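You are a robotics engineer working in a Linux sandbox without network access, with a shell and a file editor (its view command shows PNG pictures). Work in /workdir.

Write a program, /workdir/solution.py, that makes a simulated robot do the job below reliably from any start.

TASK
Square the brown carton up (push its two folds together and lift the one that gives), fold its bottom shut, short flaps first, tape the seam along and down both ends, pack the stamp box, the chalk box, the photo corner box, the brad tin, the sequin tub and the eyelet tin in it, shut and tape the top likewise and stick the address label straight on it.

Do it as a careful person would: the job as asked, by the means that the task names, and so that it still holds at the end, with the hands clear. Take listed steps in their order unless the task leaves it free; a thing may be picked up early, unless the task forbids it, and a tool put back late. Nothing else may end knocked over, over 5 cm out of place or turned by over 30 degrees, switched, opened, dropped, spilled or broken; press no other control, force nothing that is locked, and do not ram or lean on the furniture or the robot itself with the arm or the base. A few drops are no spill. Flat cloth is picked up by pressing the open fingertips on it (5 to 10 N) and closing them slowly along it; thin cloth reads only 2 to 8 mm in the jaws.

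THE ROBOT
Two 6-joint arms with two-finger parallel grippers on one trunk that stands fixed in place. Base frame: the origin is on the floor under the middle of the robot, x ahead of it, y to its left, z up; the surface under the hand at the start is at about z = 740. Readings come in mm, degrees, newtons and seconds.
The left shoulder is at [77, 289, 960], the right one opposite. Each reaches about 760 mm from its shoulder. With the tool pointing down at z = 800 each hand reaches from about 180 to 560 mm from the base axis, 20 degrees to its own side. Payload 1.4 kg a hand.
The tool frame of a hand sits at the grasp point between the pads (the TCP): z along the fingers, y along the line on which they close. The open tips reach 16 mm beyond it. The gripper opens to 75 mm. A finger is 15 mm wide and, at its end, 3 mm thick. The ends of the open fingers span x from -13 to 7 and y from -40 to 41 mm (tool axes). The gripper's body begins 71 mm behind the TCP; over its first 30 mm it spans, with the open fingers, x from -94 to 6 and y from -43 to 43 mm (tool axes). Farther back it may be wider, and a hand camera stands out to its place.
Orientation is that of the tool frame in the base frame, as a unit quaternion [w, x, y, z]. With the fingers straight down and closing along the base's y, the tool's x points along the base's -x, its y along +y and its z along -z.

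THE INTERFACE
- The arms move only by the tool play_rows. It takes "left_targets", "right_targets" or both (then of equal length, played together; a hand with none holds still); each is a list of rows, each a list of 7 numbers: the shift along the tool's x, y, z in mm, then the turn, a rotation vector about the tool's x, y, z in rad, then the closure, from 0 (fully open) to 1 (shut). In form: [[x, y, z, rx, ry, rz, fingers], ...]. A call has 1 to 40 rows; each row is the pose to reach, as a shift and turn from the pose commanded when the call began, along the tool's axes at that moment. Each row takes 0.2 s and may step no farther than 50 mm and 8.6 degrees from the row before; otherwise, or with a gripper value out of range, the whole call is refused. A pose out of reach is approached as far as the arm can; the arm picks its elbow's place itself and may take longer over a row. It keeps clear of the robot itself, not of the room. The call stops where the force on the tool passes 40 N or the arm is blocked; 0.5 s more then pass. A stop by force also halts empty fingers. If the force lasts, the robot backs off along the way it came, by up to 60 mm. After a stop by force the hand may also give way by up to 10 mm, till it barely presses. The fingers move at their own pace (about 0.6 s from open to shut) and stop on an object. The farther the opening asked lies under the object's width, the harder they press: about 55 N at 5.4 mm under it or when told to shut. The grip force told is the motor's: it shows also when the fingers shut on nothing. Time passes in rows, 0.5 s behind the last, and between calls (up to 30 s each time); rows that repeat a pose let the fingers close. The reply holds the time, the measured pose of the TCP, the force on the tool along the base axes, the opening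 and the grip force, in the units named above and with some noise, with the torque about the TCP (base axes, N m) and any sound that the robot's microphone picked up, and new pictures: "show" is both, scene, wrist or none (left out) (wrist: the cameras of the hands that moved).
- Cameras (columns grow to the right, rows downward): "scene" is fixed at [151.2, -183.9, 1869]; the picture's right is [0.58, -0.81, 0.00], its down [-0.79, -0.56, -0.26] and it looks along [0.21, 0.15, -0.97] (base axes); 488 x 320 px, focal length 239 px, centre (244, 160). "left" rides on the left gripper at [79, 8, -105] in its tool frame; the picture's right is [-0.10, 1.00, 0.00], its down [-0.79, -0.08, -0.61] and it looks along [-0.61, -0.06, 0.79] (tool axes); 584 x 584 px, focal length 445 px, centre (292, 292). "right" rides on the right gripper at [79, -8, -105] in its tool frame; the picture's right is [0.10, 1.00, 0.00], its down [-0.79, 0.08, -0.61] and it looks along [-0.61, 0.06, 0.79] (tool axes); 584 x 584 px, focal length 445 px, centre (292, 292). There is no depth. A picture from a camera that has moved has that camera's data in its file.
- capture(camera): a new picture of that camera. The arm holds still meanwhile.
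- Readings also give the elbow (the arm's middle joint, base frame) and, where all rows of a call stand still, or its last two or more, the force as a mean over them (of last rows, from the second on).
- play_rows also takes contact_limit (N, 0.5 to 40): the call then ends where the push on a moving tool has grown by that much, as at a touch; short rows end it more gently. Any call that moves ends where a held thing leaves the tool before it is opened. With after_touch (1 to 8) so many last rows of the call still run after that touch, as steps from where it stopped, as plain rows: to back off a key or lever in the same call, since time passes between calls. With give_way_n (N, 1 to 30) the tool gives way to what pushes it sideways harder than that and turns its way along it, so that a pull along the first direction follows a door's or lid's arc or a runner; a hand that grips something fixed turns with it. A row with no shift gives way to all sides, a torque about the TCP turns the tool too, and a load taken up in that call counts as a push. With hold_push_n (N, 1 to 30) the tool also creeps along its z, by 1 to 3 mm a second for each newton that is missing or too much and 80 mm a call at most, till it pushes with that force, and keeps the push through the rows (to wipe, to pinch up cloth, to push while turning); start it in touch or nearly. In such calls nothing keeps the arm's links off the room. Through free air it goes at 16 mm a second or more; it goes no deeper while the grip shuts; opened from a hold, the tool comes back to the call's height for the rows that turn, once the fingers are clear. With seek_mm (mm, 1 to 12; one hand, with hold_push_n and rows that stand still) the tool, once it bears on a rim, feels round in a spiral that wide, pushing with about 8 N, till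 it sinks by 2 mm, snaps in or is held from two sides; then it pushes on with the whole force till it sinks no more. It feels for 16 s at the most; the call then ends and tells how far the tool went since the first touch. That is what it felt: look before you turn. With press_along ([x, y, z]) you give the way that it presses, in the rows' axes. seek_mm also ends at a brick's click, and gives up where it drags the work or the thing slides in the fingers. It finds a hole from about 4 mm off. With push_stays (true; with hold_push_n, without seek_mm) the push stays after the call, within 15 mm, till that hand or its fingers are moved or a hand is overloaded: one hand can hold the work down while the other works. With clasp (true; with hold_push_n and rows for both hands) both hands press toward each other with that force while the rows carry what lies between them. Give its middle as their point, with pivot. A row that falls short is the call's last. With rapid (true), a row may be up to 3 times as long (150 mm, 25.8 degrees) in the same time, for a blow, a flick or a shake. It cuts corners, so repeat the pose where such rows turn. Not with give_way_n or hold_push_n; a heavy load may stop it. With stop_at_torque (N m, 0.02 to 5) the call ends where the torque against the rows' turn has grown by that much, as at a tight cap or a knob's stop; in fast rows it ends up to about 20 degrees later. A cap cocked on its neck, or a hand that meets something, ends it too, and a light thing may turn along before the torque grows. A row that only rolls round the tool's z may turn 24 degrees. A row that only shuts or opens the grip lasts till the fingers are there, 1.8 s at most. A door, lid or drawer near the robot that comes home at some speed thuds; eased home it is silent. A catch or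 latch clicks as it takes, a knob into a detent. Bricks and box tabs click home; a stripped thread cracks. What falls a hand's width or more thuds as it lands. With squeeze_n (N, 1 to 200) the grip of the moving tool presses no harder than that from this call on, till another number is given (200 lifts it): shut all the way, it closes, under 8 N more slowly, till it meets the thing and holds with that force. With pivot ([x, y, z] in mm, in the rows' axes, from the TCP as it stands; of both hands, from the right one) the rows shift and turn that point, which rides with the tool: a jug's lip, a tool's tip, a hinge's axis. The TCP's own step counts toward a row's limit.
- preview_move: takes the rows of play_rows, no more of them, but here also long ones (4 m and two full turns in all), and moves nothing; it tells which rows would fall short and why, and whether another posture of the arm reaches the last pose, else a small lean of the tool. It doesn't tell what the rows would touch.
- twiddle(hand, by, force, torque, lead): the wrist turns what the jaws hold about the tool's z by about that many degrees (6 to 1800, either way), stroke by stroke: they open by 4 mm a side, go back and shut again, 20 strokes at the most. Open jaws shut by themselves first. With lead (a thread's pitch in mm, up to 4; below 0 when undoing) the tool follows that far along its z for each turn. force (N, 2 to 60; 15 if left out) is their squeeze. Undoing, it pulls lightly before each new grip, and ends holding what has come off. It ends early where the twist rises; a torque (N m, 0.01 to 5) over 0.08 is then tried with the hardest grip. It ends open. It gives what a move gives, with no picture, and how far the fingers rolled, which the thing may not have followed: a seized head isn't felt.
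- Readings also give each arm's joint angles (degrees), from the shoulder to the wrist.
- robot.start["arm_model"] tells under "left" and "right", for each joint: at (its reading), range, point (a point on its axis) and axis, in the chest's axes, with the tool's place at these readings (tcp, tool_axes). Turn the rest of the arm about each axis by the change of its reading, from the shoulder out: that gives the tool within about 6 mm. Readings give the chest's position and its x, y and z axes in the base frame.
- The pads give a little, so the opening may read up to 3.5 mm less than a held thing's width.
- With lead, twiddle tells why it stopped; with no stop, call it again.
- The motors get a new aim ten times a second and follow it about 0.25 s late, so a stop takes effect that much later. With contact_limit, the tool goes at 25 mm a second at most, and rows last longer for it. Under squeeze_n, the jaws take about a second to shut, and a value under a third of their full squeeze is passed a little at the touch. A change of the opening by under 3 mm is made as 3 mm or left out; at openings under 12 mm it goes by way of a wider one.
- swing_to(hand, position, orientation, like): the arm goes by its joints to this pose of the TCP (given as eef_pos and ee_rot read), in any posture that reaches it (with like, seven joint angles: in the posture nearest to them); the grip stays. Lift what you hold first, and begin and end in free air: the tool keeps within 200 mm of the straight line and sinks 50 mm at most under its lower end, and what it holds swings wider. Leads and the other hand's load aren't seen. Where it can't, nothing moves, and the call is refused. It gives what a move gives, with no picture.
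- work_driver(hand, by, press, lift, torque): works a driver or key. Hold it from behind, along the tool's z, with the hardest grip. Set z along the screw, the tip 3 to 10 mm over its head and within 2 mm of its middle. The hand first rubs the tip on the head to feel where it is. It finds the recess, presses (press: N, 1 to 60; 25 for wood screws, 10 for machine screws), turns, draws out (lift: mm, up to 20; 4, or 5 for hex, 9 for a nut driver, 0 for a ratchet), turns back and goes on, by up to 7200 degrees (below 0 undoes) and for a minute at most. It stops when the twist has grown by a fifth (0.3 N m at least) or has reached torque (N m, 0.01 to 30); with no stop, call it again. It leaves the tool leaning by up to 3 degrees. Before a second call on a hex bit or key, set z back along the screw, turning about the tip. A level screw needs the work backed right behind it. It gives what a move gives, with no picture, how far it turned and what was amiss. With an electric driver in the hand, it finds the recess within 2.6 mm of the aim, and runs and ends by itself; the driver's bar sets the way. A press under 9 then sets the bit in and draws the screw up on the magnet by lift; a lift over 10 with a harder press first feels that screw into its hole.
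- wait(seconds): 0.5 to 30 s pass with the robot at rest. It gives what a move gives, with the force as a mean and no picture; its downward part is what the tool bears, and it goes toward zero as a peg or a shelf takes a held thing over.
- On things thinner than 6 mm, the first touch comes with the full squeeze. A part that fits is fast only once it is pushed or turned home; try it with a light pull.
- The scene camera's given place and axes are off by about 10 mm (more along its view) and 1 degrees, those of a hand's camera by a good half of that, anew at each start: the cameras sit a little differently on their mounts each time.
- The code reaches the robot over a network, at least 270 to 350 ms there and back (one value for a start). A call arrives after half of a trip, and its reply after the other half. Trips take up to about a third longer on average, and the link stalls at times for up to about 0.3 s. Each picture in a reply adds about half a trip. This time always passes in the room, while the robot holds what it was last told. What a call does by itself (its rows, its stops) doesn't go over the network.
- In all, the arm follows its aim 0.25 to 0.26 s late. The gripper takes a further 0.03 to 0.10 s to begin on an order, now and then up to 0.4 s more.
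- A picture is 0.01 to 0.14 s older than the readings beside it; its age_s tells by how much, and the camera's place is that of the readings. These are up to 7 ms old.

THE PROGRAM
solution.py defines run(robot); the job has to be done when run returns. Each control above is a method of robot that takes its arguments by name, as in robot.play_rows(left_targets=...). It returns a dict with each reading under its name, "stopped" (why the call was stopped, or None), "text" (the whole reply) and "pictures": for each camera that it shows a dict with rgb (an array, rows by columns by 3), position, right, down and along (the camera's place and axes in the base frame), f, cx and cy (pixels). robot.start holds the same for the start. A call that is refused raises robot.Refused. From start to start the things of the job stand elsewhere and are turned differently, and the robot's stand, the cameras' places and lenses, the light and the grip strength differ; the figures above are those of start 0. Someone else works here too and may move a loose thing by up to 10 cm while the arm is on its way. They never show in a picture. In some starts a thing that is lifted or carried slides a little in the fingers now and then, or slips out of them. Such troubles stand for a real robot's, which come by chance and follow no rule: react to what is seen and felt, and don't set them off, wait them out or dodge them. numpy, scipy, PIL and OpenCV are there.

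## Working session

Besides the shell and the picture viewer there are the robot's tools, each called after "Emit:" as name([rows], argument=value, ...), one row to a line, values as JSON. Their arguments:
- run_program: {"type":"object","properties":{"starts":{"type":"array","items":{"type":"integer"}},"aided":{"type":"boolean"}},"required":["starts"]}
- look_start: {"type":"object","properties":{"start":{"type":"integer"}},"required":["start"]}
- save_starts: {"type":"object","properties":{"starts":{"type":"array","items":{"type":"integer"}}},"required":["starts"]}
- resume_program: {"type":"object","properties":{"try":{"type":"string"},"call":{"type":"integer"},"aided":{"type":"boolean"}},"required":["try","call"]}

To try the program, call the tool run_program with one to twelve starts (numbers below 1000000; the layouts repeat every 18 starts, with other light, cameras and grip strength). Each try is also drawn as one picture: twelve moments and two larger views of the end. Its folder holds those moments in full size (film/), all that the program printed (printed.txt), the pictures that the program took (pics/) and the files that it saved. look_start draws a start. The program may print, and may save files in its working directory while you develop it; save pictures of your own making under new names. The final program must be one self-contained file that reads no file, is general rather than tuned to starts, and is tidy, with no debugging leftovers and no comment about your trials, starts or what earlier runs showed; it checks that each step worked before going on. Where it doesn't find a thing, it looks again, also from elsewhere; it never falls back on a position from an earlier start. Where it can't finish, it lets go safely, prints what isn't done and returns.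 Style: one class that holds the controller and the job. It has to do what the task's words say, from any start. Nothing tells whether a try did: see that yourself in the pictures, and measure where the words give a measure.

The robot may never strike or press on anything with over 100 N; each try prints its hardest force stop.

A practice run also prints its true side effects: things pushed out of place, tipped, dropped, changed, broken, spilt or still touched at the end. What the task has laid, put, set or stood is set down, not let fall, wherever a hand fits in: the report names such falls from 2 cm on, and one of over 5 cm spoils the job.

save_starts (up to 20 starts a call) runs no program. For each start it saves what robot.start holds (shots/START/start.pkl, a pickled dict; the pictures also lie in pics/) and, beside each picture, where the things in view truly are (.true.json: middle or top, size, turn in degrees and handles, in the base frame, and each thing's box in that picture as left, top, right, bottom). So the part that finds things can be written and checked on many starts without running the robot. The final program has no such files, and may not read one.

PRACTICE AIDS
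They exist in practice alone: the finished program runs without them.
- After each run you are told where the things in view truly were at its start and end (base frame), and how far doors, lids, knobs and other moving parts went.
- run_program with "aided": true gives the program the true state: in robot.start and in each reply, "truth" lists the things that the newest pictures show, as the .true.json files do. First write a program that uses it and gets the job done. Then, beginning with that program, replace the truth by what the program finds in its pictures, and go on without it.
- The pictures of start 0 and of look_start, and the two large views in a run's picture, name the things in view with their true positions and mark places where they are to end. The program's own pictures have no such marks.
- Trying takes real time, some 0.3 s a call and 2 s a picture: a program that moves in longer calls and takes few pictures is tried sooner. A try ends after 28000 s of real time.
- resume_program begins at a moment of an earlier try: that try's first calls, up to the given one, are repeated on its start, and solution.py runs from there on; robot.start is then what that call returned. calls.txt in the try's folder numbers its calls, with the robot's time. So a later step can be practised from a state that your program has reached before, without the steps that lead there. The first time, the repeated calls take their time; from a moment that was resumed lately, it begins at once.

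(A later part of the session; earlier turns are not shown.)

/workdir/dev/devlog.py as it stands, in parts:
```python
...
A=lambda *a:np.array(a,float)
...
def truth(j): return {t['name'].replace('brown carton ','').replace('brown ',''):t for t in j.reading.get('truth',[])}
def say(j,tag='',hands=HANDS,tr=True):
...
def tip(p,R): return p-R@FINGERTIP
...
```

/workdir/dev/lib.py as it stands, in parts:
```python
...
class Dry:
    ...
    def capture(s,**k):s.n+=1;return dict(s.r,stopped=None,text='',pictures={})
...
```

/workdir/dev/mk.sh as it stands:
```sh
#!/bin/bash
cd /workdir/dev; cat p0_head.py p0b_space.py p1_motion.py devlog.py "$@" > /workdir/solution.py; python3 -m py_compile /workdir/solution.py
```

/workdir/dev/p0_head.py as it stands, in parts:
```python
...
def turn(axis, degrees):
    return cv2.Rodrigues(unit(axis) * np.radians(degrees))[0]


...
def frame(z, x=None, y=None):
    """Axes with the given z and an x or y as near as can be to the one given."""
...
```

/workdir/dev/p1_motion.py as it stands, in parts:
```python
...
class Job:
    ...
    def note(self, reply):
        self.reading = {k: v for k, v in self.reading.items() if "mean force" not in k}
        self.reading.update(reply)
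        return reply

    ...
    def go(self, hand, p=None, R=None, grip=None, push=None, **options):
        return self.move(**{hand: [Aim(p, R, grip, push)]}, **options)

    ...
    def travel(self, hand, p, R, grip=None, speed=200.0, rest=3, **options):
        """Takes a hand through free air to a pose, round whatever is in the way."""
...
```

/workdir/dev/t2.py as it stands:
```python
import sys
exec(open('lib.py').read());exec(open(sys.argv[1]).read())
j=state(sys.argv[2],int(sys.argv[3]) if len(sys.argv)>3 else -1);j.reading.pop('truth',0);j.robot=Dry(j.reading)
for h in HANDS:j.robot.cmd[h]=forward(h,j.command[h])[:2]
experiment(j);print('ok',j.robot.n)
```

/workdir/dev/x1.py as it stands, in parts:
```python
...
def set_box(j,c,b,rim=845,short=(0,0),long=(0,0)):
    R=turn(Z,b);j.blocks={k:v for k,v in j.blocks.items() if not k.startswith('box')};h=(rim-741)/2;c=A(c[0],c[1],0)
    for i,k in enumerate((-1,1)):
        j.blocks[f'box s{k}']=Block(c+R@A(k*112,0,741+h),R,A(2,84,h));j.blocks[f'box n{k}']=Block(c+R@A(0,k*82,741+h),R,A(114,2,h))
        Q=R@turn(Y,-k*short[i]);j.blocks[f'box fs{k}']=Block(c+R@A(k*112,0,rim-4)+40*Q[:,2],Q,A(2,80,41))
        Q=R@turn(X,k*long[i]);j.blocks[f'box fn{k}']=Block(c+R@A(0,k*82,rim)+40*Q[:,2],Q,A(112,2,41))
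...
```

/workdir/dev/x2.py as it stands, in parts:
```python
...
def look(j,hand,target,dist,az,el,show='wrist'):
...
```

```bash
cd /workdir/dev; cat x0.py; echo ------; cat x1.py; echo ------; cat x2.py
```

```text
def boxpose(j):
    "centre and u axis from truth"
    T=truth(j);c=T['carton'];f=A(*c['centre'])
    if 'back wall' in T:
        b=A(*T['back wall']['centre']);ctr=(f+b)/2
    elif 'left wall' in T and 'right wall' in T:ctr=(A(*T['left wall']['centre'])+A(*T['right wall']['centre']))/2
    else:ctr=None
    return ctr,c['yaw'],c['tilt']
def clasp_axes(hand,phi,gam=25):
    s=1 if hand=='left' else -1
    z=A(np.sin(np.radians(gam)),-s*np.cos(np.radians(gam)),0)
    return turn(Y,phi)@frame(z,y=s*Z)
def cone(s,gam,phi): return turn(Y,phi-90)@turn(X,-s*(90-gam))@down()
def flip(j,c0,yaw0,c1,yaw1,size0,size1,off,sense=1,F=7,half=116):
    "size = (half extent along x, half height) before; off = contact offset (x,z)"
    phi0=26 if sense>0 else 108
    def aims(a,c,yaw,out,F):
        Rz=turn(Z,yaw);o={}
        for h,s in(('left',1),('right',-1)):
            R=Rz@cone(s,54,phi0+sense*a*82/90)
            p=c+Rz@(turn(Y,sense*a)@A(off[0],0,off[1])+A(0,s*(half+out),0))
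            o[h]=(tip(p,R),R,1,-s*F*Rz[:,1])
        return o
    def way(*L,**k):j.move(**{h:[a[h] for a in L] for h in HANDS},**k)
    for h in HANDS:j.contact[h]=FINGERTIP
    j.blocks['box']=Block(c0,turn(Z,yaw0),A(size1,114,size0))
    for h,a in aims(0,c0,yaw0,25,0).items():j.travel(h,*a[:3])
    way(aims(0,c0,yaw0,6,0),speed=100)
    way(aims(0,c0,yaw0,-1,F),speed=40,show='scene');say(j,'clasped')
    L=[]
    for a in(0,15,30,45,60,75,90):
        r=np.radians(a);c=c0+(c1-c0)*a/90;c[2]=741+size0*np.cos(r)+size1*np.sin(r)+(25 if a<80 else 12)
        L.append(aims(a,c,yaw0+(yaw1-yaw0)*a/90,-1,F))
    way(*L[:4],speed=100,show='scene');say(j,'half');way(*L[4:],speed=100,show='scene');say(j,'turned')
    way(aims(90,c1+6*Z,yaw1,-1,F),speed=40,show='scene');say(j,'down')
    way(aims(90,c1+6*Z,yaw1,0,F/3),aims(90,c1+6*Z,yaw1,6,0),speed=20)
    way(aims(90,c1+5*Z,yaw1,20,0),speed=100,show='scene');say(j,'free')
    j.blocks['box']=Block(c1,turn(Z,yaw1),A(size0,114,size1))
def world10(j):
    j.blocks['feeder']=Block(A(571,-358,777),np.eye(3),A(85,62,40))
    j.blocks['items']=Block(A(450,-330,760),np.eye(3),A(200,150,20))
    j.blocks['gun']=Block(A(350,545,770),np.eye(3),A(65,155,30))
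    j.blocks['tin']=Block(A(592,478,755),np.eye(3),A(25,25,15))
    j.blocks['leaflet']=Block(A(730,120,850),turn(Y,25),A(40,160,140))
def lean(side,tilt=0): return turn(X,side)@down(0,tilt)
def short_aims(c,yaw,al,rho=58,off=0,lam=None):
    "c: centre of the rim at the short flaps' hinges"
    Rz=turn(Z,yaw);o={};a=np.radians(al)
    for h,s in(('left',1),('right',-1)):
        l=np.radians(np.interp(al,[0,90,150],[50,35,22]) if lam is None else lam)
        R=Rz@frame(A(0.1,-s*np.sin(l),-np.cos(l)),x=s*Y)
        p=c+Rz@(A(0,s*110,0)+rho*A(0,-s*np.sin(a),np.cos(a))+(7+off)*A(0,s*np.cos(a),np.sin(a)))
        o[h]=(tip(p,R),R,1,NO_PUSH)
    return o
def way(j,*L,**k):return j.move(**{h:[a[h] for a in L] for h in HANDS},**k)
def flaps(j,end='bottom'):
    T=truth(j);return {n[0]:T[f'{n} {end} flap']['now'] for n in('left','right','front','back') if f'{n} {end} flap' in T}
def long_aims(c,yaw,al,rho=60,off=0,far='right',lam=45,dy=8,F=0):
    "c: centre of the rim at the long flaps' hinges"
    Rz=turn(Z,yaw);o={};a=np.radians(al);l=np.radians(lam)
    for h,s in(('left',1),('right',-1)):
        k=1 if h==far else -1
        R=Rz@frame(A(0.1 if k>0 else 0.35,-s*np.sin(l),-np.cos(l)),x=s*Y)
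        p=c+Rz@(A(k*80,s*dy,0)+rho*A(-k*np.sin(a),0,np.cos(a))+(8+off)*A(k*np.cos(a),0,np.sin(a)))
        o[h]=(tip(p,R),R,1,-F*Z)
    return o
def park(j):
    R=down(0)
    j.go('left',A(345,305,850),R,0.2,arcs=True)
    j.go('left',A(345,305,762),speed=80);j.go('left',grip=1,rest=4)
    j.load['left']=(4.5,A(-100,15,-5))
    j.move(left=[(A(345,305,790),),(A(330,450,790),down(90))],speed=120)
    j.load['left']=(0,A(-100,15,-5))
    j.go('left',A(330,450,762),speed=60,rest=1);j.go('left',grip=0.1,rest=3);j.go('left',A(330,450,860))
ROLLER=A(235,-32.5,0)
def gun_axes(beta,psi):
    s=turn(Z,beta)@X;c,sn=np.cos(np.radians(psi)),np.sin(np.radians(psi))
    gx=c*s+sn*Z;gy=sn*s-c*Z
    return np.column_stack([gx,gy,np.cross(gx,gy)])
def gun_aim(j,roller,beta,psi,push=NO_PUSH):
    Rg=gun_axes(beta,psi);gp,gR=j.grasp
    return (roller+Rg@(gp-ROLLER),Rg@gR,1,push)
def roller_at(j,hand='left'):
    p,R=j.pose(hand);gp,gR=j.grasp
    return p+R@gR.T@(ROLLER-gp)
GUN_BALLS=np.array([(x,0,0,20) for x in(-45,-15,15,45)]+[(130+30*np.cos(a),25.5+30*np.sin(a),z,27) for a in np.arange(8)*np.pi/4 for z in(-8,8)]+[(x,y,z,r) for x,y,r in((235,-32.5,14),(222,-15,11),(205,-12,18)) for z in(-17,0,17)],float)
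def take_gun(j,h,yaw,hand='left'):
    Rg=turn(Z,yaw);gp=A(25,0,-9);R=Rg@down(180);p=h+Rg@gp
    j.travel(hand,p+70*Z,R,0.25);j.go(hand,p,speed=80);j.go(hand,grip=1,rest=5)
    p,R=j.pose(hand);gp=Rg.T@(p-h);gp[1]=0;gR=down(180);j.grasp=(gp,gR)
    j.load[hand]=(4.5,gR.T@(A(90,12,0)-gp));j.contact[hand]=gR.T@(ROLLER-gp)
    j.blocks.pop('gun',None)
    j.go(hand,j.aim[hand].p+70*Z,speed=100)
    j.carried[hand]=np.c_[(GUN_BALLS[:,:3]-gp)@gR,GUN_BALLS[:,3]]
def look_pose(hand,target,dist,az,el):
    a=turn(Z,az)@A(np.cos(np.radians(el)),0,-np.sin(np.radians(el)))
    R=down(az,90-el-37.6+10);return target-dist*a-R@A(79,0,-105),R
def gsay(j,tag):
    g=truth(j).get('red tape gun');a=j.aim['left'];gp,gR=j.grasp
    r=roller_at(j);print(f"[{j.robot.n} {tag}] roller{r.round()} e{r-(a.p+a.R@gR.T@(ROLLER-gp))} F{j.force('left').round()} w{j.width('left'):.0f}",(g['centre'],g['yaw'],g['tilt'],g['foot_top_z']) if g else '',[ (t['name'],t['centre']) for t in j.reading.get('truth',[]) if 'tape' in t['name'] and 'gun' not in t['name']])
def hold(j,s):
    while s>0:j.note(j.robot.wait(seconds=min(30,s)));s-=30
def swivel(j,c0,b0,c1,b1,phi=33,F=7,half=115,height=132):
    def aims(c,b,out,F):
        Rz=turn(Z,b-90);o={}
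        for h,s in(('left',1),('right',-1)):
            R=Rz@cone(s,54,phi if s>0 else 70);o[h]=(tip(c+Rz@A(0,s*(half+out),0),R),R,1,-s*F*Rz[:,1])
        return o
    for h in HANDS:j.contact[h]=FINGERTIP
    for h,a in aims(c0,b0,25,0).items():j.travel(h,*a[:3])
    way(j,aims(c0,b0,6,0),speed=100);way(j,aims(c0,b0,-1,F),speed=40)
    way(j,*[aims(c0+(c1-c0)*t+14*Z,b0+(b1-b0)*t,-1,F) for t in np.linspace(0,1,7)],speed=80,show='scene');say(j,'swivelled')
    way(j,aims(c1+4*Z,b1,-1,F),speed=40)
    way(j,aims(c1+4*Z,b1,0,F/3),aims(c1+4*Z,b1,6,0),speed=20)
    way(j,aims(c1+4*Z,b1,22,0),speed=100,show='scene');say(j,'free')
    j.blocks['box']=Block(A(c1[0],c1[1],741+height),turn(Z,b1),A(114,86,height))
def long_aims(c,b,al,rho=60,off=0,F=0,tilt=25,dn=0):
    "c: centre of the rim at the long flaps' hinges"
    Rz=turn(Z,b);o={};a=np.radians(al)
    for h,s in(('left',1),('right',-1)):
        R=down(b,tilt if s>0 else 40,-s*np.interp(al,[0,90],[40,30]))
        p=c+Rz@(A(0,s*82,0)+rho*A(0,-s*np.sin(a),np.cos(a))+(4+off)*A(0,s*np.cos(a),np.sin(a)))
        o[h]=(tip(p,R),R,1,F*Rz@A(0,-s*np.cos(a),-np.sin(a))-dn*Z)
    return o
def boxat(j):
    T=truth(j);t=T['carton'];f=A(*t['centre']);y=t['yaw']
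    return f+82*turn(Z,y+90)@X,y+180
def taping(j,c,b):
    s=turn(Z,b)@X;n=turn(Z,b)@Y
    def G(ds,dz,psi,Fs=0,Fz=0):return gun_aim(j,c+ds*s+dz*Z,b,psi,Fs*s+Fz*Z)
    def rep(tag):
        T=truth(j);a=j.aim['left'];gp,gR=j.grasp;r=roller_at(j);e=r-(a.p+a.R@gR.T@(ROLLER-gp));F=j.force('left')
        print(f"[{j.robot.n} {tag}] s{(r-c)@s:.0f} n{(r-c)@n:.0f} z{r[2]-c[2]:.0f} e {e@s:.0f} {e[2]:.0f} F {F@s:.0f} {F[2]:.0f} RFz {j.force('right')[2]:.0f} gap {j.clearance('left',*a[:2],ignore=('box',)):.0f}",*flaps(j).values(),*((T['carton']['centre'],T['carton']['yaw'],T['carton']['tilt']) if 'carton' in T else ''),[k for k in T if 'tape' in k and 'gun' not in k])
    return s,n,G,rep
def pinch_aim(c,b,grip,back=0,tilt=50,side=-1):
    R=down(b,tilt);return (c+turn(Z,b)@A(-90,side*82,50)-back*R[:,2],R,grip,NO_PUSH)
def drag(j,c0,b0,c1,b1,hand='right',side=-1):
    j.travel(hand,*pinch_aim(c0,b0,.2,60,side=side)[:3])
    j.move(**{hand:[pinch_aim(c0,b0,.2,side=side)]},speed=80);j.go(hand,grip=1,rest=4,show='scene');say(j,'pinched',(hand,))
    j.move(**{hand:[pinch_aim(c0+(c1-c0)*t,b0+(b1-b0)*t,1,side=side) for t in np.linspace(0,1,9)[1:]]},speed=70,rest=2,show='scene');say(j,'dragged',(hand,))
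    j.go(hand,grip=.4,rest=3);j.move(**{hand:[pinch_aim(c1,b1,.4,60,side=side)]},speed=100,show='scene');say(j,'free',(hand,))
def fold_long(j,c,b):
    S=lambda a,**k:long_aims(c,b,a,rho=68,**k)
    for h in HANDS:j.contact[h]=FINGERTIP
    for h,a in S(0,off=25).items():j.travel(h,*a[:3])
    way(j,S(0,off=0),S(5,F=4,dn=1),speed=30)
    way(j,*[S(a,F=F,dn=2.5) for a,F in((12,7),(20,7),(30,6.3),(45,5),(60,4.5),(75,4.5),(90,4.5))],speed=40,rest=2,show='scene');say(j,'long')
    hold(j,10)
    way(j,S(70,F=3),S(45),S(30),speed=60,show='scene');say(j,'rest')
    n=turn(Z,b)@Y
    j.move(**{h:[(j.aim[h].p+k*30*n+70*Z,)] for h,k in(('left',1),('right',-1))},speed=100)
def crease_aim(c,b,side,al,s,tilt,grip,back=0,dn=0,rho=55):
    Rz=turn(Z,b);Q=turn(X,side*al);R=Rz@Q@down(0,tilt)
    return (c+Rz@(A(s,side*82,0)+Q@A(0,0,rho))-back*R[:,2],R,grip,-dn*Z)
def crease(j,hand,c,b,side,s,tilt,top,rho=55):
    C=lambda al,g,**k:crease_aim(c,b,side,al,s,tilt,g,rho=rho,**k)
    j.contact[hand]=A(0,0,0)
    j.travel(hand,*C(0,.3,back=60)[:3])
    j.move(**{hand:[C(0,.3)]},speed=80);j.go(hand,grip=1,rest=4)
    j.move(**{hand:[C(0,1,dn=5)]},speed=60)
    for a in np.arange(15,top+1,15):
        j.move(**{hand:[C(a-7,1,dn=5),C(a,1,dn=5)]},speed=60,rest=2,show='scene');say(j,f'crease{a}',(hand,));print('    M',j.reading[hand+'_moment'])
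    j.move(**{hand:[C(top*.7,1,dn=3),C(top*.4,1)]},speed=60)
    j.go(hand,grip=.5,rest=3);j.move(**{hand:[C(top*.4,.5,back=60)]},speed=100,show='scene');say(j,'free',(hand,))
def fold_long(j,c,b,first=10):
    S=lambda a,**k:long_aims(c,b,a,rho=66,**k)
    for h in HANDS:j.contact[h]=FINGERTIP
    for h,a in S(first,off=25).items():j.travel(h,*a[:3])
    way(j,S(first,off=0),S(25,F=2),S(40,F=4),speed=40,show='scene');say(j,'40')
    way(j,*[S(a,F=F) for a,F in((50,4.5),(60,4.5),(75,4.5),(90,4.5))],speed=40,rest=2,show='scene');say(j,'long')
    hold(j,10)
    way(j,S(70,F=3),S(45),S(30),speed=60,show='scene');say(j,'rest')
    n=turn(Z,b)@Y
    j.move(**{h:[(j.aim[h].p+k*30*n+70*Z,)] for h,k in(('left',1),('right',-1))},speed=100)
def regrasp_truth(j):
    g=truth(j)['red tape gun'];p,R=j.pose('left');gp,gR=j.grasp;Rg=R@gR.T
    gp=Rg.T@(p-A(*g['centre']))+A(93.5,18,0);print('grasp',j.grasp[0],gp);j.grasp=(gp,gR)
    j.load['left']=(4.5,gR.T@(A(90,12,0)-gp));j.contact['left']=gR.T@(ROLLER-gp)
    j.carried['left']=np.c_[(GUN_BALLS[:,:3]-gp)@gR,GUN_BALLS[:,3]]
def put_gun(j,h,yaw,hand='left'):
    Rg=turn(Z,yaw);gp,gR=j.grasp;R=Rg@gR;p=h+Rg@A(gp[0],gp[1],-11)
    j.travel(hand,p+50*Z,R);j.go(hand,p+3*Z,speed=60)
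    j.load[hand]=(0,A(0,0,0));j.go(hand,p,speed=60);j.go(hand,grip=.2,rest=3);j.go(hand,p+70*Z,speed=100)
    j.carried[hand]=np.zeros((0,4));j.contact[hand]=FINGERTIP
    j.blocks['gun']=Block(h+Rg@A(93,18,0),Rg,A(155,65,30))
def flip2(j,c0,yaw0,c1,yaw1,size0,size1,off,half,sense=1,F=7):
    "size0/size1: half height before/after; off = contact offset (x,z) from the middle"
    def aim(h,phi0,a,c,yaw,out,F):
        s=1 if h=='left' else -1;Rz=turn(Z,yaw);R=Rz@cone(s,54,phi0+sense*a*82/90)
        p=c+Rz@(turn(Y,sense*a)@A(off[0],0,off[1])+A(0,s*(half+out),0))
        return (tip(p,R),R,1,-s*F*Rz[:,1])
    P=[]
    for a in(0,15,30,45,60,75,90):
        r=np.radians(a);t=min(1,a/60);c=c0+(c1-c0)*t;c[2]=741+size0*np.cos(r)+size1*np.sin(r)+(25 if a<80 else 12)
        P.append((a,c,yaw0+(yaw1-yaw0)*t))
    ends=[(0,c0,yaw0,25),(0,c0,yaw0,0),(90,c1,yaw1,20)]+[p+(0,) for p in P]
    def room(h,phi):
        o=[]
        for e in ends:
            a=aim(h,phi,*e,0);q,r=inverse(h,*a[:2]);o+=[2*r,gap_to_blocks(arm_balls(h,q,hand_balls(1)),stacked(ROBOT_BLOCKS+[j.blocks['table']]))]
        return min(o)
    phi={h:max(range(10,126,3),key=lambda p:room(h,p)) for h in HANDS};print(phi,[round(room(h,phi[h])) for h in HANDS])
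    aims=lambda *a:{h:aim(h,phi[h],*a) for h in HANDS}
    for h in HANDS:j.contact[h]=FINGERTIP
    j.blocks['box']=Block(c0,turn(Z,yaw0),A(size1,half-2,size0))
    for h,a in aims(0,c0,yaw0,25,0).items():j.travel(h,*a[:3])
    way(j,aims(0,c0,yaw0,6,0),speed=100)
    way(j,aims(0,c0,yaw0,-1,F),speed=40,show='scene');say(j,'clasped')
    L=[aims(*p,-1,F) for p in P]
    way(j,*L[:4],speed=100,show='scene');say(j,'half');way(j,*L[4:],speed=100,show='scene');say(j,'turned')
    way(j,aims(90,c1+6*Z,yaw1,-1,F),speed=40,show='scene');say(j,'down')
    way(j,aims(90,c1+6*Z,yaw1,0,F/3),aims(90,c1+6*Z,yaw1,6,0),speed=20)
    way(j,aims(90,c1+5*Z,yaw1,20,0),speed=100,show='scene');say(j,'free')
    j.blocks['box']=Block(c1,turn(Z,yaw1),A(size0,half-2,size1))
------
ITEMS={'stamp box':(78,46,30),'chalk box':(72,50,22),'photo corner box':(62,40,34),'brad tin':(52,52,24),'sequin tub':(44,44,38),'eyelet tin':(48,48,30)}
FLOOR=749.
def set_box(j,c,b,rim=845,short=(0,0),long=(0,0)):
    R=turn(Z,b);j.blocks={k:v for k,v in j.blocks.items() if not k.startswith('box')};h=(rim-741)/2;c=A(c[0],c[1],0)
    for i,k in enumerate((-1,1)):
        j.blocks[f'box s{k}']=Block(c+R@A(k*112,0,741+h),R,A(2,84,h));j.blocks[f'box n{k}']=Block(c+R@A(0,k*82,741+h),R,A(114,2,h))
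        Q=R@turn(Y,-k*short[i]);j.blocks[f'box fs{k}']=Block(c+R@A(k*112,0,rim-4)+40*Q[:,2],Q,A(2,80,41))
        Q=R@turn(X,k*long[i]);j.blocks[f'box fn{k}']=Block(c+R@A(0,k*82,rim)+40*Q[:,2],Q,A(112,2,41))
def set_item(j,name,p,yaw):j.blocks[name]=Block(A(*p),turn(Z,yaw),A(*ITEMS[name])/2)
def see(j,cams=('scene',)):
    for c in cams:
        j.note(j.robot.capture(camera=c))
        for t in j.reading.get('truth',[]):
            if t['name'] in ITEMS:set_item(j,t['name'],t['centre'],t['yaw'])
def box_truth(j,b0):
    T=truth(j)
    for n,d in(('carton',82),('back wall',82),('left wall',112),('right wall',112)):
        if n in T:
            t=T[n]
            if n=='carton':y=t['yaw']
            else:y=np.degrees(np.arctan2(*[T[m] for m in('back top flap','front top flap') if m in T][0]['axis'][1::-1]))
            b=b0+wrap(y-b0,180);f=A(*t['centre']);u=turn(Z,b)@(Y if d==82 else X)
            return min((f+k*d*u for k in(-1,1)),key=lambda c:np.linalg.norm((c-j.boxc)[:2])),b
def drag2(j,c0,b0,c1,b1,rim):
    def aim(way,t,grip,back=0):
        hand,end,side,tilt,s=way;b=b0+(b1-b0)*t+end;R=down(b,tilt);c=c0+(c1-c0)*t
        return (A(c[0],c[1],rim+55)+turn(Z,b)@A(s,side*82,0)-back*R[:,2],R,grip,NO_PUSH)
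    def score(way):
        k=way[2]*(-1 if way[1] else 1);g=j.gauge(way[0],.4,('box',));g0=j.gauge(way[0],.4,(f'box fn{k}',f'box n{k}'));o=[]
        for t,back in [(0,60),(1,60)]+[(t,0) for t in np.linspace(0,1,7)]:
            q,room=inverse(way[0],*aim(way,t,.3,back)[:2]);o+=[g(q),3*room,40]+([3*g0(q)] if t==0 else[])
        return min(o)-abs(way[3]-35)*.1
    way=max(((h,e,s,t,x) for h in HANDS for e in(0,180) for s in(-1,1) for t in(15,30,45,60) for x in(-90,-60,-30)),key=score);hand=way[0];print(way,score(way))
    j.travel(hand,*aim(way,0,.4,60)[:3])
    j.move(**{hand:[aim(way,0,.4)]},speed=80,exact=True);j.go(hand,grip=1,rest=4,squeeze_n=200)
    j.move(**{hand:[aim(way,t,1) for t in np.linspace(0,1,9)[1:]]},speed=70,rest=2)
    j.go(hand,grip=.5,rest=3);j.move(**{hand:[aim(way,1,.5,60)]},speed=100,show='scene');say(j,'dragged',(hand,))
def item_balls(name):
    l,w,h=ITEMS[name]
    if l==w:xy=[(l/2-6)*A(np.cos(a),np.sin(a)) for a in np.arange(12)*np.pi/6]
    else:xy=[(x*(l/2-6),y*(w/2-6)) for x in(-1,0,1) for y in(-1,1)]
    return np.array([(*p,z*(h/2-6),6) for p in xy for z in(-1,1)])
def pick(j,hand,name,tilt0,off,depth=16):
    l,w,h=ITEMS[name];B=j.blocks[name];yaw0=np.degrees(np.arctan2(B.axes[1,0],B.axes[0,0]));grip=max(0,1-(w+26)/75)
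    g=j.gauge(hand,grip,(name,'table'));gt=j.gauge(hand,grip,(name,))
    def pose(yaw,t,up=0):
        R=down(yaw,t);f=turn(Z,yaw)@X
        p=B.centre+(h/2-depth)*Z+(-off+depth/2*np.tan(np.radians(t)))*f
        return p-12*R[:,2]+(4+up)*Z,R
    def score(a):
        o=[]
        for up in(0,30,70):
            q,room=inverse(hand,*pose(*a,up));o+=[g(q),gt(q)+10,4*room]
        return min(min(o),14)+.02*min(o)-.3*abs(a[1]-tilt0)
    a=max(((y,t) for y in(range(0,360,10) if l==w else(yaw0,yaw0+180)) for t in range(0,56,3)),key=score);print(name,a,round(score(a),1))
    j.travel(hand,*pose(*a,70),grip);j.go(hand,*pose(*a,28),speed=70,rest=3,exact=True);j.go(hand,*pose(*a),speed=50,rest=3,exact=True);say(j,'at',(hand,),False)
    j.go(hand,grip=1,rest=6,squeeze_n=25);p,R=j.pose(hand)
    Ri=turn(Z,a[0]);j.held=(R.T@(B.centre-p),R.T@Ri);del j.blocks[name]
    j.load[hand]=(.6,j.held[0]);j.go(hand,*pose(*a,70),speed=100)
    I=item_balls(name);j.carried[hand]=np.c_[j.held[0]+I[:,:3]@j.held[1].T,I[:,3]]
    return a[1]
def put_in(j,hand,name,c,b,slot,yaw,tilt):
    l,w,h=ITEMS[name];grip=1-(w+8)/75;hp,hR=j.held;I=item_balls(name);target=A(c[0],c[1],0)+turn(Z,b)@A(*slot,0)
    g=j.gauge(hand,grip,('table',))
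    def pose(a):
        R=down(yaw+a[0],a[1],a[2]);Ri=R@hR;low=(I[:,:3]@Ri[2]).min()-6
        ctr=A(target[0]+a[4],target[1]+a[5],FLOOR+abs(a[3])-low);return ctr-R@hp,R,ctr[2]-FLOOR-h/2
    def score(a):
        p,R,fall=pose(a);q,room=inverse(hand,p,R)
        return min(g(q),4*room,7)-.2*fall-.4*max(0,fall-16)-.3*np.hypot(a[4],a[5])-(.02 if l==w else .15)*abs(a[0])
    a,top=climb(score,(0,tilt,0,8,0,0),(6,6,10,6,4,4),j.random,20)
    p,R,fall=pose(a);print('  place',a,'fall',round(fall),'gap',round(g(inverse(hand,p,R)[0]),1),'z',round(p[2]))
    way=[(p,R)];e=np.r_[p[:2],a[:3]];gaps=[]
    while True:
        z=way[-1][0][2]+25;P=lambda x:(A(x[0],x[1],z),down(yaw+x[2],x[3],x[4]))
        def score(x):
            q,room=inverse(hand,*P(x));return min(g(q),4*room,25)-.012*((x-e)**2).sum()
        e,top=climb(score,e,(4,4,3,4,4),j.random,8);way.append(P(e));gaps.append(round(g(inverse(hand,*way[-1])[0])))
        if z>975:break
    
    j.travel(hand,*way[-1],speed=150);E=[]
    for i in range(len(way)-2,-1,-2):
        j.move(**{hand:way[max(i-1,0):i+1][::-1]},speed=60,rest=3,exact=True);e=j.pose(hand)[0]-j.aim[hand].p;E.append(e.round())
        if np.linalg.norm(e)>12:j.note(j.robot.capture(camera='scene'));say(j,'stuck');raise Trouble(str(E))
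    print('  E',*E)
    j.load[hand]=(0,A(0,0,0));j.go(hand,grip=grip,rest=4);j.carried[hand]=np.zeros((0,4))
    j.move(**{hand:way[1:]},speed=80,show='both')
    set_item(j,name,target+(FLOOR+h/2)*Z,b)
    T=truth(j)
    if name in T:
        t=T[name];set_item(j,name,t['centre'],t['yaw']);print('  lies',turn(Z,-b)@(A(*t['centre'])-A(c[0],c[1],0)),wrap(t['yaw']-b,180),t.get('tilt'))
def pack(j,c,b):
    for name,hand,slot,end,tilt,off in(('stamp box','right',(-66,40),180,28,20),('chalk box','right',(-68,-26),180,28,20),('brad tin','right',(66,40),0,40,0),('eyelet tin','left',(68,-30),0,42,0),('sequin tub','right',(6,40),0,8,0),('photo corner box','right',(6,-26),0,8,0)):
        other=HANDS[hand=='left'];k=1 if other=='left' else -1
        if k*j.aim[other].p[1]<300:j.travel(other,A(270,k*330,975),down(0,5))
        t=pick(j,hand,name,tilt,off)
        put_in(j,hand,name,c,b,slot,b+end,t)
        if j.reading.get('truth'):c,b=box_truth(j,b);j.boxc=c;set_box(j,c,b);print('  box',c,b)
    return c,b
def world(j):
    j.blocks.pop('items',0);j.blocks.pop('tin',0);j.blocks['wall']=Block(A(500,-780,1000),np.eye(3),A(900,100,900))
    for n,p,y in(('stamp box',(292,-210,756),-115),('chalk box',(455,-221,752),52),('photo corner box',(447,-447,757),-46),('brad tin',(598,-246,752),0),('sequin tub',(318,-399,759),0),('eyelet tin',(592,478,755),0)):set_item(j,n,p,y)
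------
def flap_name(k): return ('box fs1','box fn1','box fs-1','box fn-1')[k]
def pinch_pose(grasp,k,c,b,al,rim,back=0):
    hand,end,tilt,pos=grasp;u=turn(Z,b+90*k)@X;t=np.cross(Z,u);Q=turn(t,-al);R=Q@down(b+90*k+90+end,tilt)
    return A(c[0],c[1],rim-(0 if k%2 else 4))+(82 if k%2 else 112)*u+pos*t+55*Q[:,2]-back*R[:,2],R
def plan_pinch(j,ks,path,rim,still=True):
    def score(o):
        k,grasp=o;hand=grasp[0];g=j.gauge(hand,.4,('box',));g0=j.gauge(hand,.4,(flap_name(k),flap_name(k).replace(' f',' ')));o=[]
        for i,(step,back) in enumerate([(path[0],60),(path[0],0),(path[-1],60)]+[(s,0) for s in path[1:]]):
            q,room=inverse(hand,*pinch_pose(grasp,k,*step,rim,back));o+=[g(q),3*room,40]+([3*g0(q)] if still or i<2 else[])
            if min(o)<-20:return -99
        return min(o)-abs(grasp[2]-35)*.1-abs(grasp[3])*.03
    o=max(((k,(h,e,t,x*(90 if k%2 else 55))) for k in ks for h in HANDS for e in(0,180) for t in(0,15,30,45,60) for x in(-1,-.6,-.3,0,.3,.6,1)),key=score)
    print(o,round(score(o)));return o
def crease2(j,k,c,b,rim,top=45):
    _,grasp=plan_pinch(j,[k],[(c,b,a) for a in(0,top/2,top)],rim);hand=grasp[0]
    C=lambda al,g,dn=0,back=0:(*pinch_pose(grasp,k,c,b,al,rim,back),g,-dn*Z)
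    j.contact[hand]=A(0,0,0)
    j.travel(hand,*C(0,.4,back=60)[:3])
    j.move(**{hand:[C(0,.4)]},speed=80,exact=True);j.go(hand,grip=1,rest=4,squeeze_n=200)
    j.move(**{hand:[C(a,1,5) for a in np.linspace(0,top,7)]},speed=60,rest=3,show='scene');say(j,f'crease{k}',(hand,))
    j.move(**{hand:[C(top*.7,1,3),C(top*.4,1)]},speed=60)
    j.go(hand,grip=.5,rest=3);j.move(**{hand:[C(top*.4,.5,back=60)]},speed=100,show='scene');say(j,'free',(hand,))
    j.contact[hand]=FINGERTIP
    return hand
def rest_pose(j,h):j.travel(h,A(270,(1 if h=='left' else -1)*330,975),down(0,5))
def short_aims(c,yaw,al,rho=58,off=0,F=0):
    Rz=turn(Z,yaw);o={};a=np.radians(al)
    for h,s in(('left',1),('right',-1)):
        l=np.radians(np.interp(al,[0,90,150],[50,35,22]));nrm=A(0,s*np.cos(a),np.sin(a))
        R=Rz@frame(A(0.1,-s*np.sin(l),-np.cos(l)),x=s*Y)
        p=c+Rz@(A(0,s*112,0)+rho*A(0,-s*np.sin(a),np.cos(a))+(4+off)*nrm)
        o[h]=(tip(p,R),R,1,-F*Rz@nrm)
    return o
def btruth(j,c,b):
    j.note(j.robot.capture(camera='scene'));t=truth(j)['carton'];b=b+wrap(t['yaw']-b,180);f=A(*t['centre']);u=turn(Z,b)@Y
    o=min((f+k*82*u for k in(-1,1)),key=lambda x:np.linalg.norm((x-c)[:2]));print('box',o,b);return o,b
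def tape_seam(j,c,b,end='top'):
    s=turn(Z,b)@X;n=turn(Z,b)@Y;c=c.copy()
    def G(ds,dz,psi,Fs=0,Fz=0):return gun_aim(j,c+ds*s+dz*Z,b,psi,Fs*s+Fz*Z)
    def at():r=roller_at(j)-c;return r@s,r[2]
    def rep(tag):
        T=truth(j);r=roller_at(j)-c;F=j.force('left');g=T.get('red tape gun')
        print(f"[{j.robot.n} {tag}] s{r@s:.0f} n{r@n:.0f} z{r[2]:.0f} F {F@s:.0f} {F[2]:.0f}",*flaps(j,end).values(),*((T['carton']['centre'],T['carton']['yaw'],T['carton']['tilt']) if 'carton' in T else ''))
    K=dict(speed=30,rest=2,show='scene')
    P=-82;F=FW
    j.travel('left',*G(-150,-48,P)[:3],show='scene')
    if 'red tape gun' in truth(j):regrasp_truth(j)
    R=down(b+50,60);c0=c.copy();H=lambda dz,F,g=0,Fs=0:(tip(c0+55*s+dz*Z,R),R,g,-F*Z-Fs*s)
    j.contact['right']=FINGERTIP
    j.travel('right',*H(75,0)[:3])
    j.move(right=[H(40,2),H(20,7),H(10,8),H(4,8,0.4)],speed=60,rest=4,show='scene');rep('holder');print(j.force('right'))
    Rc=forward('right',j.command['right'])[1]
    j.note(j.robot.play_rows(right_targets=[[0,0,0,0,0,0,.4]]*20,hold_push_n=HP,press_along=list(-Rc[2]),push_stays=True,show='scene'));say(j,'pushed',('right',))
    j.move(left=[G(-138,-48,P)],speed=40,rest=3,exact=True,show='scene');rep('near')
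    j.move(left=[G(-124,-48,P,0),G(-124,-48,P,F)],speed=30,rest=3,show='scene');rep('wall')
    c+=s*(at()[0]+126)
    j.move(left=[G(-126,-30,P,F),G(-126,-10,P,F)],**K);rep('up')
    j.move(left=[G(-126,4,P,F-1)],**K);rep('up')
    for dz in(10,16,22):
        if at()[0]>-114 and at()[1]>4:break
        j.move(left=[G(-126,dz,P,F-1)],**K);rep('up')
    j.move(left=[G(-100,12,P,1,-3),G(-90,12,P,1,-7),G(-70,12,-90,1,-8)],**K);rep('top')
    p=j.aim['right'].p
    j.move(right=[(p,None,None,-5*Z),(p+6*Z,None,None,NO_PUSH),(p+110*Z,)],speed=60,rest=3,show='scene');rep('holder off');say(j,'',('right',),False);j.command['right']=j.command['right']+inverse('right',*j.pose('right'))[0]-inverse('right',*j.aim['right'][:2])[0];j.aim['right']=j.aim['right']._replace(p=j.pose('right')[0],R=j.pose('right')[1])
    R=down(b+25,55);B=lambda out,F:(tip(c-(114+out)*s-40*Z,R),R,1,F*s)
    j.travel('right',A(330,-260,960),down(40,40),1)
    j.move(left=[G(-20,12,-105,1,-8),G(40,12,-122,1,-8),G(85,12,-128,0,-8)],speed=40,rest=2,show='scene');rep('along')
    j.travel('right',*B(45,0)[:3])
    for ds in(100,110,118,126,132):
        j.move(left=[G(ds,10,-128,0,-4.5)],**K);rep('edge')
        if at()[1]<2:break
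    j.move(left=[G(126,-12,-150,-3,-1.5),G(124,-18,-150,-6.5,-1.5)],right=[B(0,3),B(0,6.5)],**K);rep('wall')
    j.move(left=[G(124,-46,-150,-6.5,-1)],**K);rep('down')
    j.move(left=[G(124,-46,-150,-2,0)],right=[B(0,2)],**K);rep('light')
    for psi in range(-145,-100,5):
        j.move(left=[G(124,-46,psi,-2,0)],**K);rep(f'cut{psi}')
        if 'snap' in j.reading['text']:break
    j.move(left=[(j.aim['left'].p,None,None,NO_PUSH),(j.aim['left'].p+30*s,)],right=[(j.aim['right'].p,None,None,NO_PUSH),(j.aim['right'].p-30*s,)],speed=60,show='scene');rep('away')
CAM={h:(A(79,k*8,-105),unit(A(-.61,-k*.06,.79))) for h,k in(('left',1),('right',-1))}
def look(j,hand,target,dist,az,el,show='wrist'):
    "view of target, as near as can be to the wished direction"
    g=j.gauge(hand,0)
    def pose(x):
        a=turn(Z,x[0])@A(np.cos(np.radians(x[1])),0,-np.sin(np.radians(x[1])));R=turn(a,x[3])@down(x[0],90-x[1]-25)
        return target-x[2]*a-R@CAM[hand][0],R
    def score(x):
        q,room=inverse(hand,*pose(x));return min(g(q),3*room,30)-.3*np.hypot(x[0]-az,x[1]-el)-.05*abs(x[2]-dist)-.05*abs(x[3])
    x,t=climb(score,(az,el,dist,0),(20,15,30,30),j.random,15);print(x,round(t));j.travel(hand,*pose(x),0,show=show)
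```

```bash
cd /workdir/dev; for f in e8.py e9.py e11.py e29.py e32.py e35.py e36.py e37.py; do echo "#### $f"; cat $f; done
```

```text
#### e8.py
def park(j):
    R=down(0)
    j.go('left',A(345,305,850),R,0.2,arcs=True)
    j.go('left',A(345,305,762),speed=80);j.go('left',grip=1,rest=4)
    j.load['left']=(4.5,A(-100,15,-5))
    j.move(left=[(A(345,305,790),),(A(330,450,790),down(90))],speed=120)
    j.load['left']=(0,A(-100,15,-5))
    j.go('left',A(330,450,762),speed=60,rest=1);j.go('left',grip=0.1,rest=3);j.go('left',A(330,450,860))
def experiment(j):
    cal10(j);park(j)
    R=down(0)
    a,b=A(425,180,752),A(425,-100,755)
    j.move(left=[(tip(a+50*Z,R),R,1)],right=[(tip(b+50*Z,R),R,1)],arcs=True)
    j.move(left=[(tip(a,R),R,1,-4*Z)],right=[(tip(b,R),R,1,-4*Z)],speed=60,show='scene');say(j,'press')
    j.move(left=[(tip(a+A(-40,10,0),R),R,1,A(-2,1,-4))],right=[(tip(b+A(0,10,0),R),R,1,A(0,1,-4))],speed=40,rest=2,show='scene');say(j,'drag')
    j.move(left=[(tip(a+A(-25,20,0),R),R,1,A(1,1,-4))],right=[(tip(b+A(-25,20,0),R),R,1,A(-2,1,-4))],speed=40,rest=2,show='scene');say(j,'drag')
    j.move(left=[(None,None,1,NO_PUSH),(j.aim['left'].p+50*Z,)],right=[(None,None,1,NO_PUSH),(j.aim['right'].p+50*Z,)],show='scene');say(j,'up')
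    c=truth(j)['carton'];x=c['centre'][0];yl=c['centre'][1]+110;yh=yl-220
    RL=down(0,0,-36);RR=down(0,0,0)
    j.move(left=[(tip(A(x,yl+12,790),RL),RL,1)],right=[(tip(A(x,yh-172,790),RR),RR,1)])
    j.move(left=[(tip(A(x,yl+6,742),RL),RL,1,-2*Z)],right=[(tip(A(x,yh-170,742),RR),RR,1)],speed=60)
    F=24
    j.move(left=[(tip(A(x,yl-5,742),RL),RL,1,A(0,-F,-3))],right=[(tip(A(x,yh-157,742),RR),RR,1,A(0,F,0))],speed=40,rest=1);say(j,str(F))
    def corner(th):
        t=np.radians(th);e=np.arctan2(160*np.sin(t),220+160*np.cos(t))
        return A(x,yh-160*np.cos(t),745+160*np.sin(t)),A(0,np.cos(e),-np.sin(e))
    def rp(th,F,tilt=0,deep=0,s=0):
        R=down(0,tilt,s);c,d=corner(th)
        return (tip(c+A(0,-3-deep*.2,-4-deep),R),R,1,F*d)
    def lp(F): return (tip(A(x,yl+2-F*.3,742),RL),RL,1,A(0,-F,-2))
    j.move(right=[rp(5,F),rp(10,20),rp(15,14)],left=[lp(F),lp(20),lp(14)],speed=25,rest=1,show='scene');say(j,'15')
    if TH(j)<8:return
    j.move(right=[rp(22,10),rp(30,7),rp(45,5,10,4),rp(60,4,20,8),rp(75,4,25,8),rp(90,4,30,8)],left=[lp(10),lp(7),lp(4)],speed=50,rest=1,show='scene');say(j,'90')
    j.move(right=[rp(t,0,t/3,8) for t in(75,60,45,30,22)],left=[lp(1)],speed=80,rest=1,show='scene');say(j,'rest')
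    def nest(th,F,out=0,dn=0):
        c,d=corner(th);R=down(0,0,np.clip(90-th/2,30,62))
        depth=min(20/np.tan(np.radians(th/2))-4/np.sin(np.radians(th/2)),35)
        return (tip(c+(depth-out)*R[:,2],R),R,1-40/75,F*d-dn*Z)
    j.move(right=[(j.aim['right'].p-30*Y,),nest(33,0,60)],speed=100,show='both');say(j,'before nest')
    j.move(right=[nest(33,0),nest(45,2),nest(60,3),nest(75,4),nest(90,4),nest(98,4,0,3)],left=[lp(2),lp(3)],speed=50,show='both');say(j,'98')
    j.move(left=[(tip(A(x,yl+20,752),RL),RL,1,NO_PUSH),(tip(A(x,yl+160,850),RL),RL)],speed=100,show='scene');say(j,'left away')
    for th in(115,130,142):
        j.move(right=[nest(th,3,0,3)],speed=50,show='scene');say(j,str(th))
    j.move(right=[nest(t,0) for t in(130,115,100,85)]+[nest(75,0,40)],speed=50,show='both');say(j,'released')
#### e9.py
def lean(side,tilt=0): return turn(X,side)@down(0,tilt)
def experiment(j):
    c=truth(j)['carton'];x=c['centre'][0];yl=c['centre'][1]+110;yh=yl-220
    sk=-np.radians(c['yaw']+90)
    xl=x+110*sk;xr=x-270*sk
    G=60;S=17;fp=A(0,-G/2,16);j.contact['right']=fp
    def lp(F,s=-45,dy=0,z=742,dn=2): R=lean(s);return (tip(A(xl,yl+2-F*.3+dy,z),R),R,1,A(0,-F,-dn))
    def rp(th,F,dn=0,out=0,up=0):
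        R=lean(S,min(25,th/3.));t=np.radians(th);e=np.arctan2(160*np.sin(t),220+160*np.cos(t))
        top=745+160*np.sin(t)+4;z=max(top-G*np.sin(np.radians(S))-1+3*np.sin(np.radians(min(25,th/3))),742)
        y=yh-160*np.cos(t)-max(4*np.sin(t),(4+(top-4-z)*-np.cos(t))/max(np.sin(t),.3) if th>76 else 0)
        return (A(xl+(xr-xl)*max(0,1-th/45),y-out+.2*F,z+up)-R@fp,R,1-G/75,F*A(0,np.cos(e),-np.sin(e))-dn*Z)
    j.move(left=[lp(0,dy=10,z=790,dn=0)],right=[rp(2,0,0,12,50)])
    j.move(left=[lp(0,dy=4)],right=[rp(2,0,0,10)],speed=60)
    F=20
    j.move(left=[lp(F)],right=[rp(2,F)],speed=40,rest=1);say(j,str(F))
    j.move(right=[rp(8,F),rp(13,18),rp(18,12)],left=[lp(F),lp(18),lp(12)],speed=25,rest=1,show='scene');say(j,'18')
    if TH(j)<8:return
    j.move(right=[rp(24,9),rp(30,6),rp(45,4),rp(60,3),rp(75,3),rp(90,3,2)],left=[lp(9),lp(6),lp(4),lp(3)],speed=60,rest=1,show='scene');say(j,'90')
    j.move(left=[lp(2,-35,0,762,0)],speed=40)
    yl-=120;yh-=120
    j.move(left=[lp(4,-35,0,762,0)],right=[rp(90,3,0)],speed=60,show='scene');say(j,'slid')
    j.move(right=[rp(98,3,7)],speed=40)
    j.move(left=[lp(0,-35,40,770,0),lp(0,-35,170,860,0)],speed=100,show='scene');say(j,'left away')
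    for th in(115,132,145):
        j.move(right=[rp(th-8,2,6),rp(th,1,6)],speed=50,show='scene');say(j,str(th))
    j.move(right=[rp(130,0,3),rp(115,0,1),rp(100,0),rp(85,0),rp(85,0,0,20,20)],speed=50,show='scene');say(j,'released')
#### e11.py
def experiment(j):
    world10(j)
    flip(j,A(421,12,825),1,A(395,10,872),0,84,131,(-25,3))
    print(boxpose(j))
#### e29.py
def experiment(j):
    c,b=A(397,91,833.5),31
    flip2(j,c,b,A(400,20,855),0,92.5,114,(0,30),86)
    T=truth(j);t=T['carton'];print(t)
    flip2(j,A(400,20,855),0,A(400,20,833.5),0,114,92.5,(30,0),86)
    j.travel('left',A(300,330,1000),down(0,20),0,show='scene');say(j)
#### e32.py
def experiment(j):
    world(j);c,b=A(400,19,0),-1;set_box(j,c,b)
    j.go('right',j.aim['right'].p+A(0,-40,40))
    c1,b1=A(390,10,0),-60
    drag2(j,c,b,c1,b1,845);c,b=c1,b1;j.boxc=c
    if j.reading.get('truth'):c,b=box_truth(j,b)
    print(c,b);set_box(j,c,b)
    pack(j,c,b)
#### e35.py
def experiment(j):
    c,b=btruth(j,A(415,100,0),32);set_box(j,c,b,short=(85,85))
    drag2(j,c,b,A(432,105,0),43,845)
    c,b=btruth(j,c,b);set_box(j,c,b,short=(85,85))
    rest_pose(j,'left')
    for k in(1,3):rest_pose(j,crease2(j,k,c,b,845))
    c,b=btruth(j,c,b);set_box(j,c,b,short=(85,85),long=(18,18))
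    c[2]=845;fold_long(j,c,b)
    c,b=btruth(j,c,b);set_box(j,c,b,short=(85,85),long=(53,53))
    j.travel('right',A(400,-220,1000),down(60,50),0)
    take_gun(j,A(316,543,769)+turn(Z,90)@A(-93.5,-18,0),90)
    c[2]=847;tape_seam(j,c,b)
#### e36.py
FW=7;HP=18
def experiment(j):
    c,b=A(419,105,847),30
    tape_seam(j,c,b)
    set_box(j,c,b,short=(90,90),long=(90,90))
    j.travel('right',A(300,-250,950),down(0,20),0)
    j.travel('left',j.aim['left'].p+A(-60,80,60),j.aim['left'].R)
    put_gun(j,A(332,459,769),91)
    look(j,'right',c-114*turn(Z,b)@X-30*Z,260,60,45)
    look(j,'left',c+114*turn(Z,b)@X-30*Z,260,-100,50)
#### e37.py
def experiment(j):
    c,b=A(425,108,847),30
    look(j,'right',c-114*turn(Z,b)@X-30*Z,260,60,45)
    look(j,'left',c+114*turn(Z,b)@X-30*Z,260,-80,55)
    L=A(530,-358,815)
    look(j,'right',L,220,-5,60)
    look(j,'right',L,200,-35,25)
```

```bash
cd /workdir/dev; cat > e39.py <<'E'
def lab_axes(az,pitch,side=1):
    z=turn(Z,az)@A(np.cos(np.radians(pitch)),0,-np.sin(np.radians(pitch)));return frame(z,x=side*turn(Z,az)@Y)
def lsay(j,tag):
    T=truth(j);say(j,tag,('right',),False)
    for n,t in T.items():
        if 'label' in n:print('   ',n,{k:v for k,v in t.items() if k not in('name','box','picture')})
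def experiment(j):
    c,b=A(425,108,847),30
    set_box(j,c,b,short=(90,90),long=(90,90))
    L=A(545,-358,815);lip=L-33*X
    look(j,'left',lip,420,-100,25)
    R=lab_axes(0,25,SIDE);p=tip(lip-5*X,R)
    j.travel('right',p-55*X,R,.4)
    j.go('right',p-25*X,speed=60,rest=3,exact=True)
    j.go('right',p,speed=40,rest=3,exact=True,show='both');lsay(j,'at')
    j.note(j.robot.capture(camera='left'))
    j.go('right',grip=1,rest=5,squeeze_n=200,show='scene');lsay(j,'shut')
    j.go('right',p+A(-10,0,15),speed=30,rest=3,show='scene');lsay(j,'lift')
    j.note(j.robot.capture(camera='left'))
    j.go('right',p+A(-40,0,50),speed=30,rest=3,show='scene');lsay(j,'lift')
    j.note(j.robot.capture(camera='left'))
    j.go('right',p+A(-70,0,110),speed=40,rest=3,show='both');lsay(j,'lift')
    j.note(j.robot.capture(camera='left'))
SIDE=-1
E
python3 t2.py e39.py 092 && ./mk.sh x0.py x1.py x2.py e39.py; cat tile.py film.py
```

```text
[-99.6  24.7 420.   37. ] 28
[4 at] t=1155 | r p[ 492. -359.  822.] e[-0.1 -0.6  0.1] er0.2 F[ 6.  1. -3.] w45
[6 shut] t=1157 | r p[ 492. -359.  822.] e[-0.1 -0.6  0.1] er0.2 F[ 6.  1. -3.] w0
[7 lift] t=1159 | r p[ 482. -358.  837.] e[-0.2  0.4 -0.2] er0.2 F[ 6.  1. -3.] w0
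[9 lift] t=1162 | r p[ 452. -359.  871.] e[-0.4 -1.1 -0.3] er0.5 F[ 6.  1. -3.] w0
[11 lift] t=1166 | r p[ 422. -359.  931.] e[-0.8 -1.1 -0.9] er0.5 F[ 6.  1. -3.] w0
ok 12
import sys,cv2,numpy as np
# tile.py out cols scale files...  (wrist pictures are turned upright)
out,cols,sc=sys.argv[1],int(sys.argv[2]),float(sys.argv[3]);ims=[]
for f in sys.argv[4:]:
    im=cv2.imread(f)
    if ('left' in f or 'right' in f) and im.shape[0]==584: im=im[::-1,::-1].copy()
    im=cv2.resize(im,None,fx=sc,fy=sc,interpolation=cv2.INTER_CUBIC if sc>1 else cv2.INTER_AREA)
    cv2.putText(im,f.split('/')[-1][:-4],(3,14),0,0.5,(0,0,255),1);ims.append(im)
H=max(i.shape[0] for i in ims);W=max(i.shape[1] for i in ims)
ims=[cv2.copyMakeBorder(i,0,H-i.shape[0],0,W-i.shape[1],0) for i in ims]
while len(ims)%cols:ims.append(np.zeros_like(ims[0]))
cv2.imwrite(out,np.vstack([np.hstack(ims[i:i+cols]) for i in range(0,len(ims),cols)]))
import cv2,numpy as np,sys,glob
# film.py run x0 x1 y0 y1 idx...
run=sys.argv[1];x0,x1,y0,y1=map(float,sys.argv[2:6]);F=sorted(glob.glob(f'/workdir/runs/{run}*/film/*.png'));L=[]
for i in sys.argv[6:]:
    im=cv2.imread(F[int(i)]);h,w=im.shape[:2]
    c=im[int(h*y0):int(h*y1),int(w*x0):int(w*x1)];c=cv2.resize(c,None,fx=480/c.shape[1],fy=480/c.shape[1],interpolation=cv2.INTER_CUBIC)
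    cv2.putText(c,F[int(i)].split('/')[-1][:-4],(3,14),0,0.5,(0,0,255),1);L.append(c)
while len(L)%3:L.append(L[0]*0)
cv2.imwrite('/workdir/v/a.png',np.vstack([np.hstack(L[i:i+3]) for i in range(0,len(L),3)]))
```

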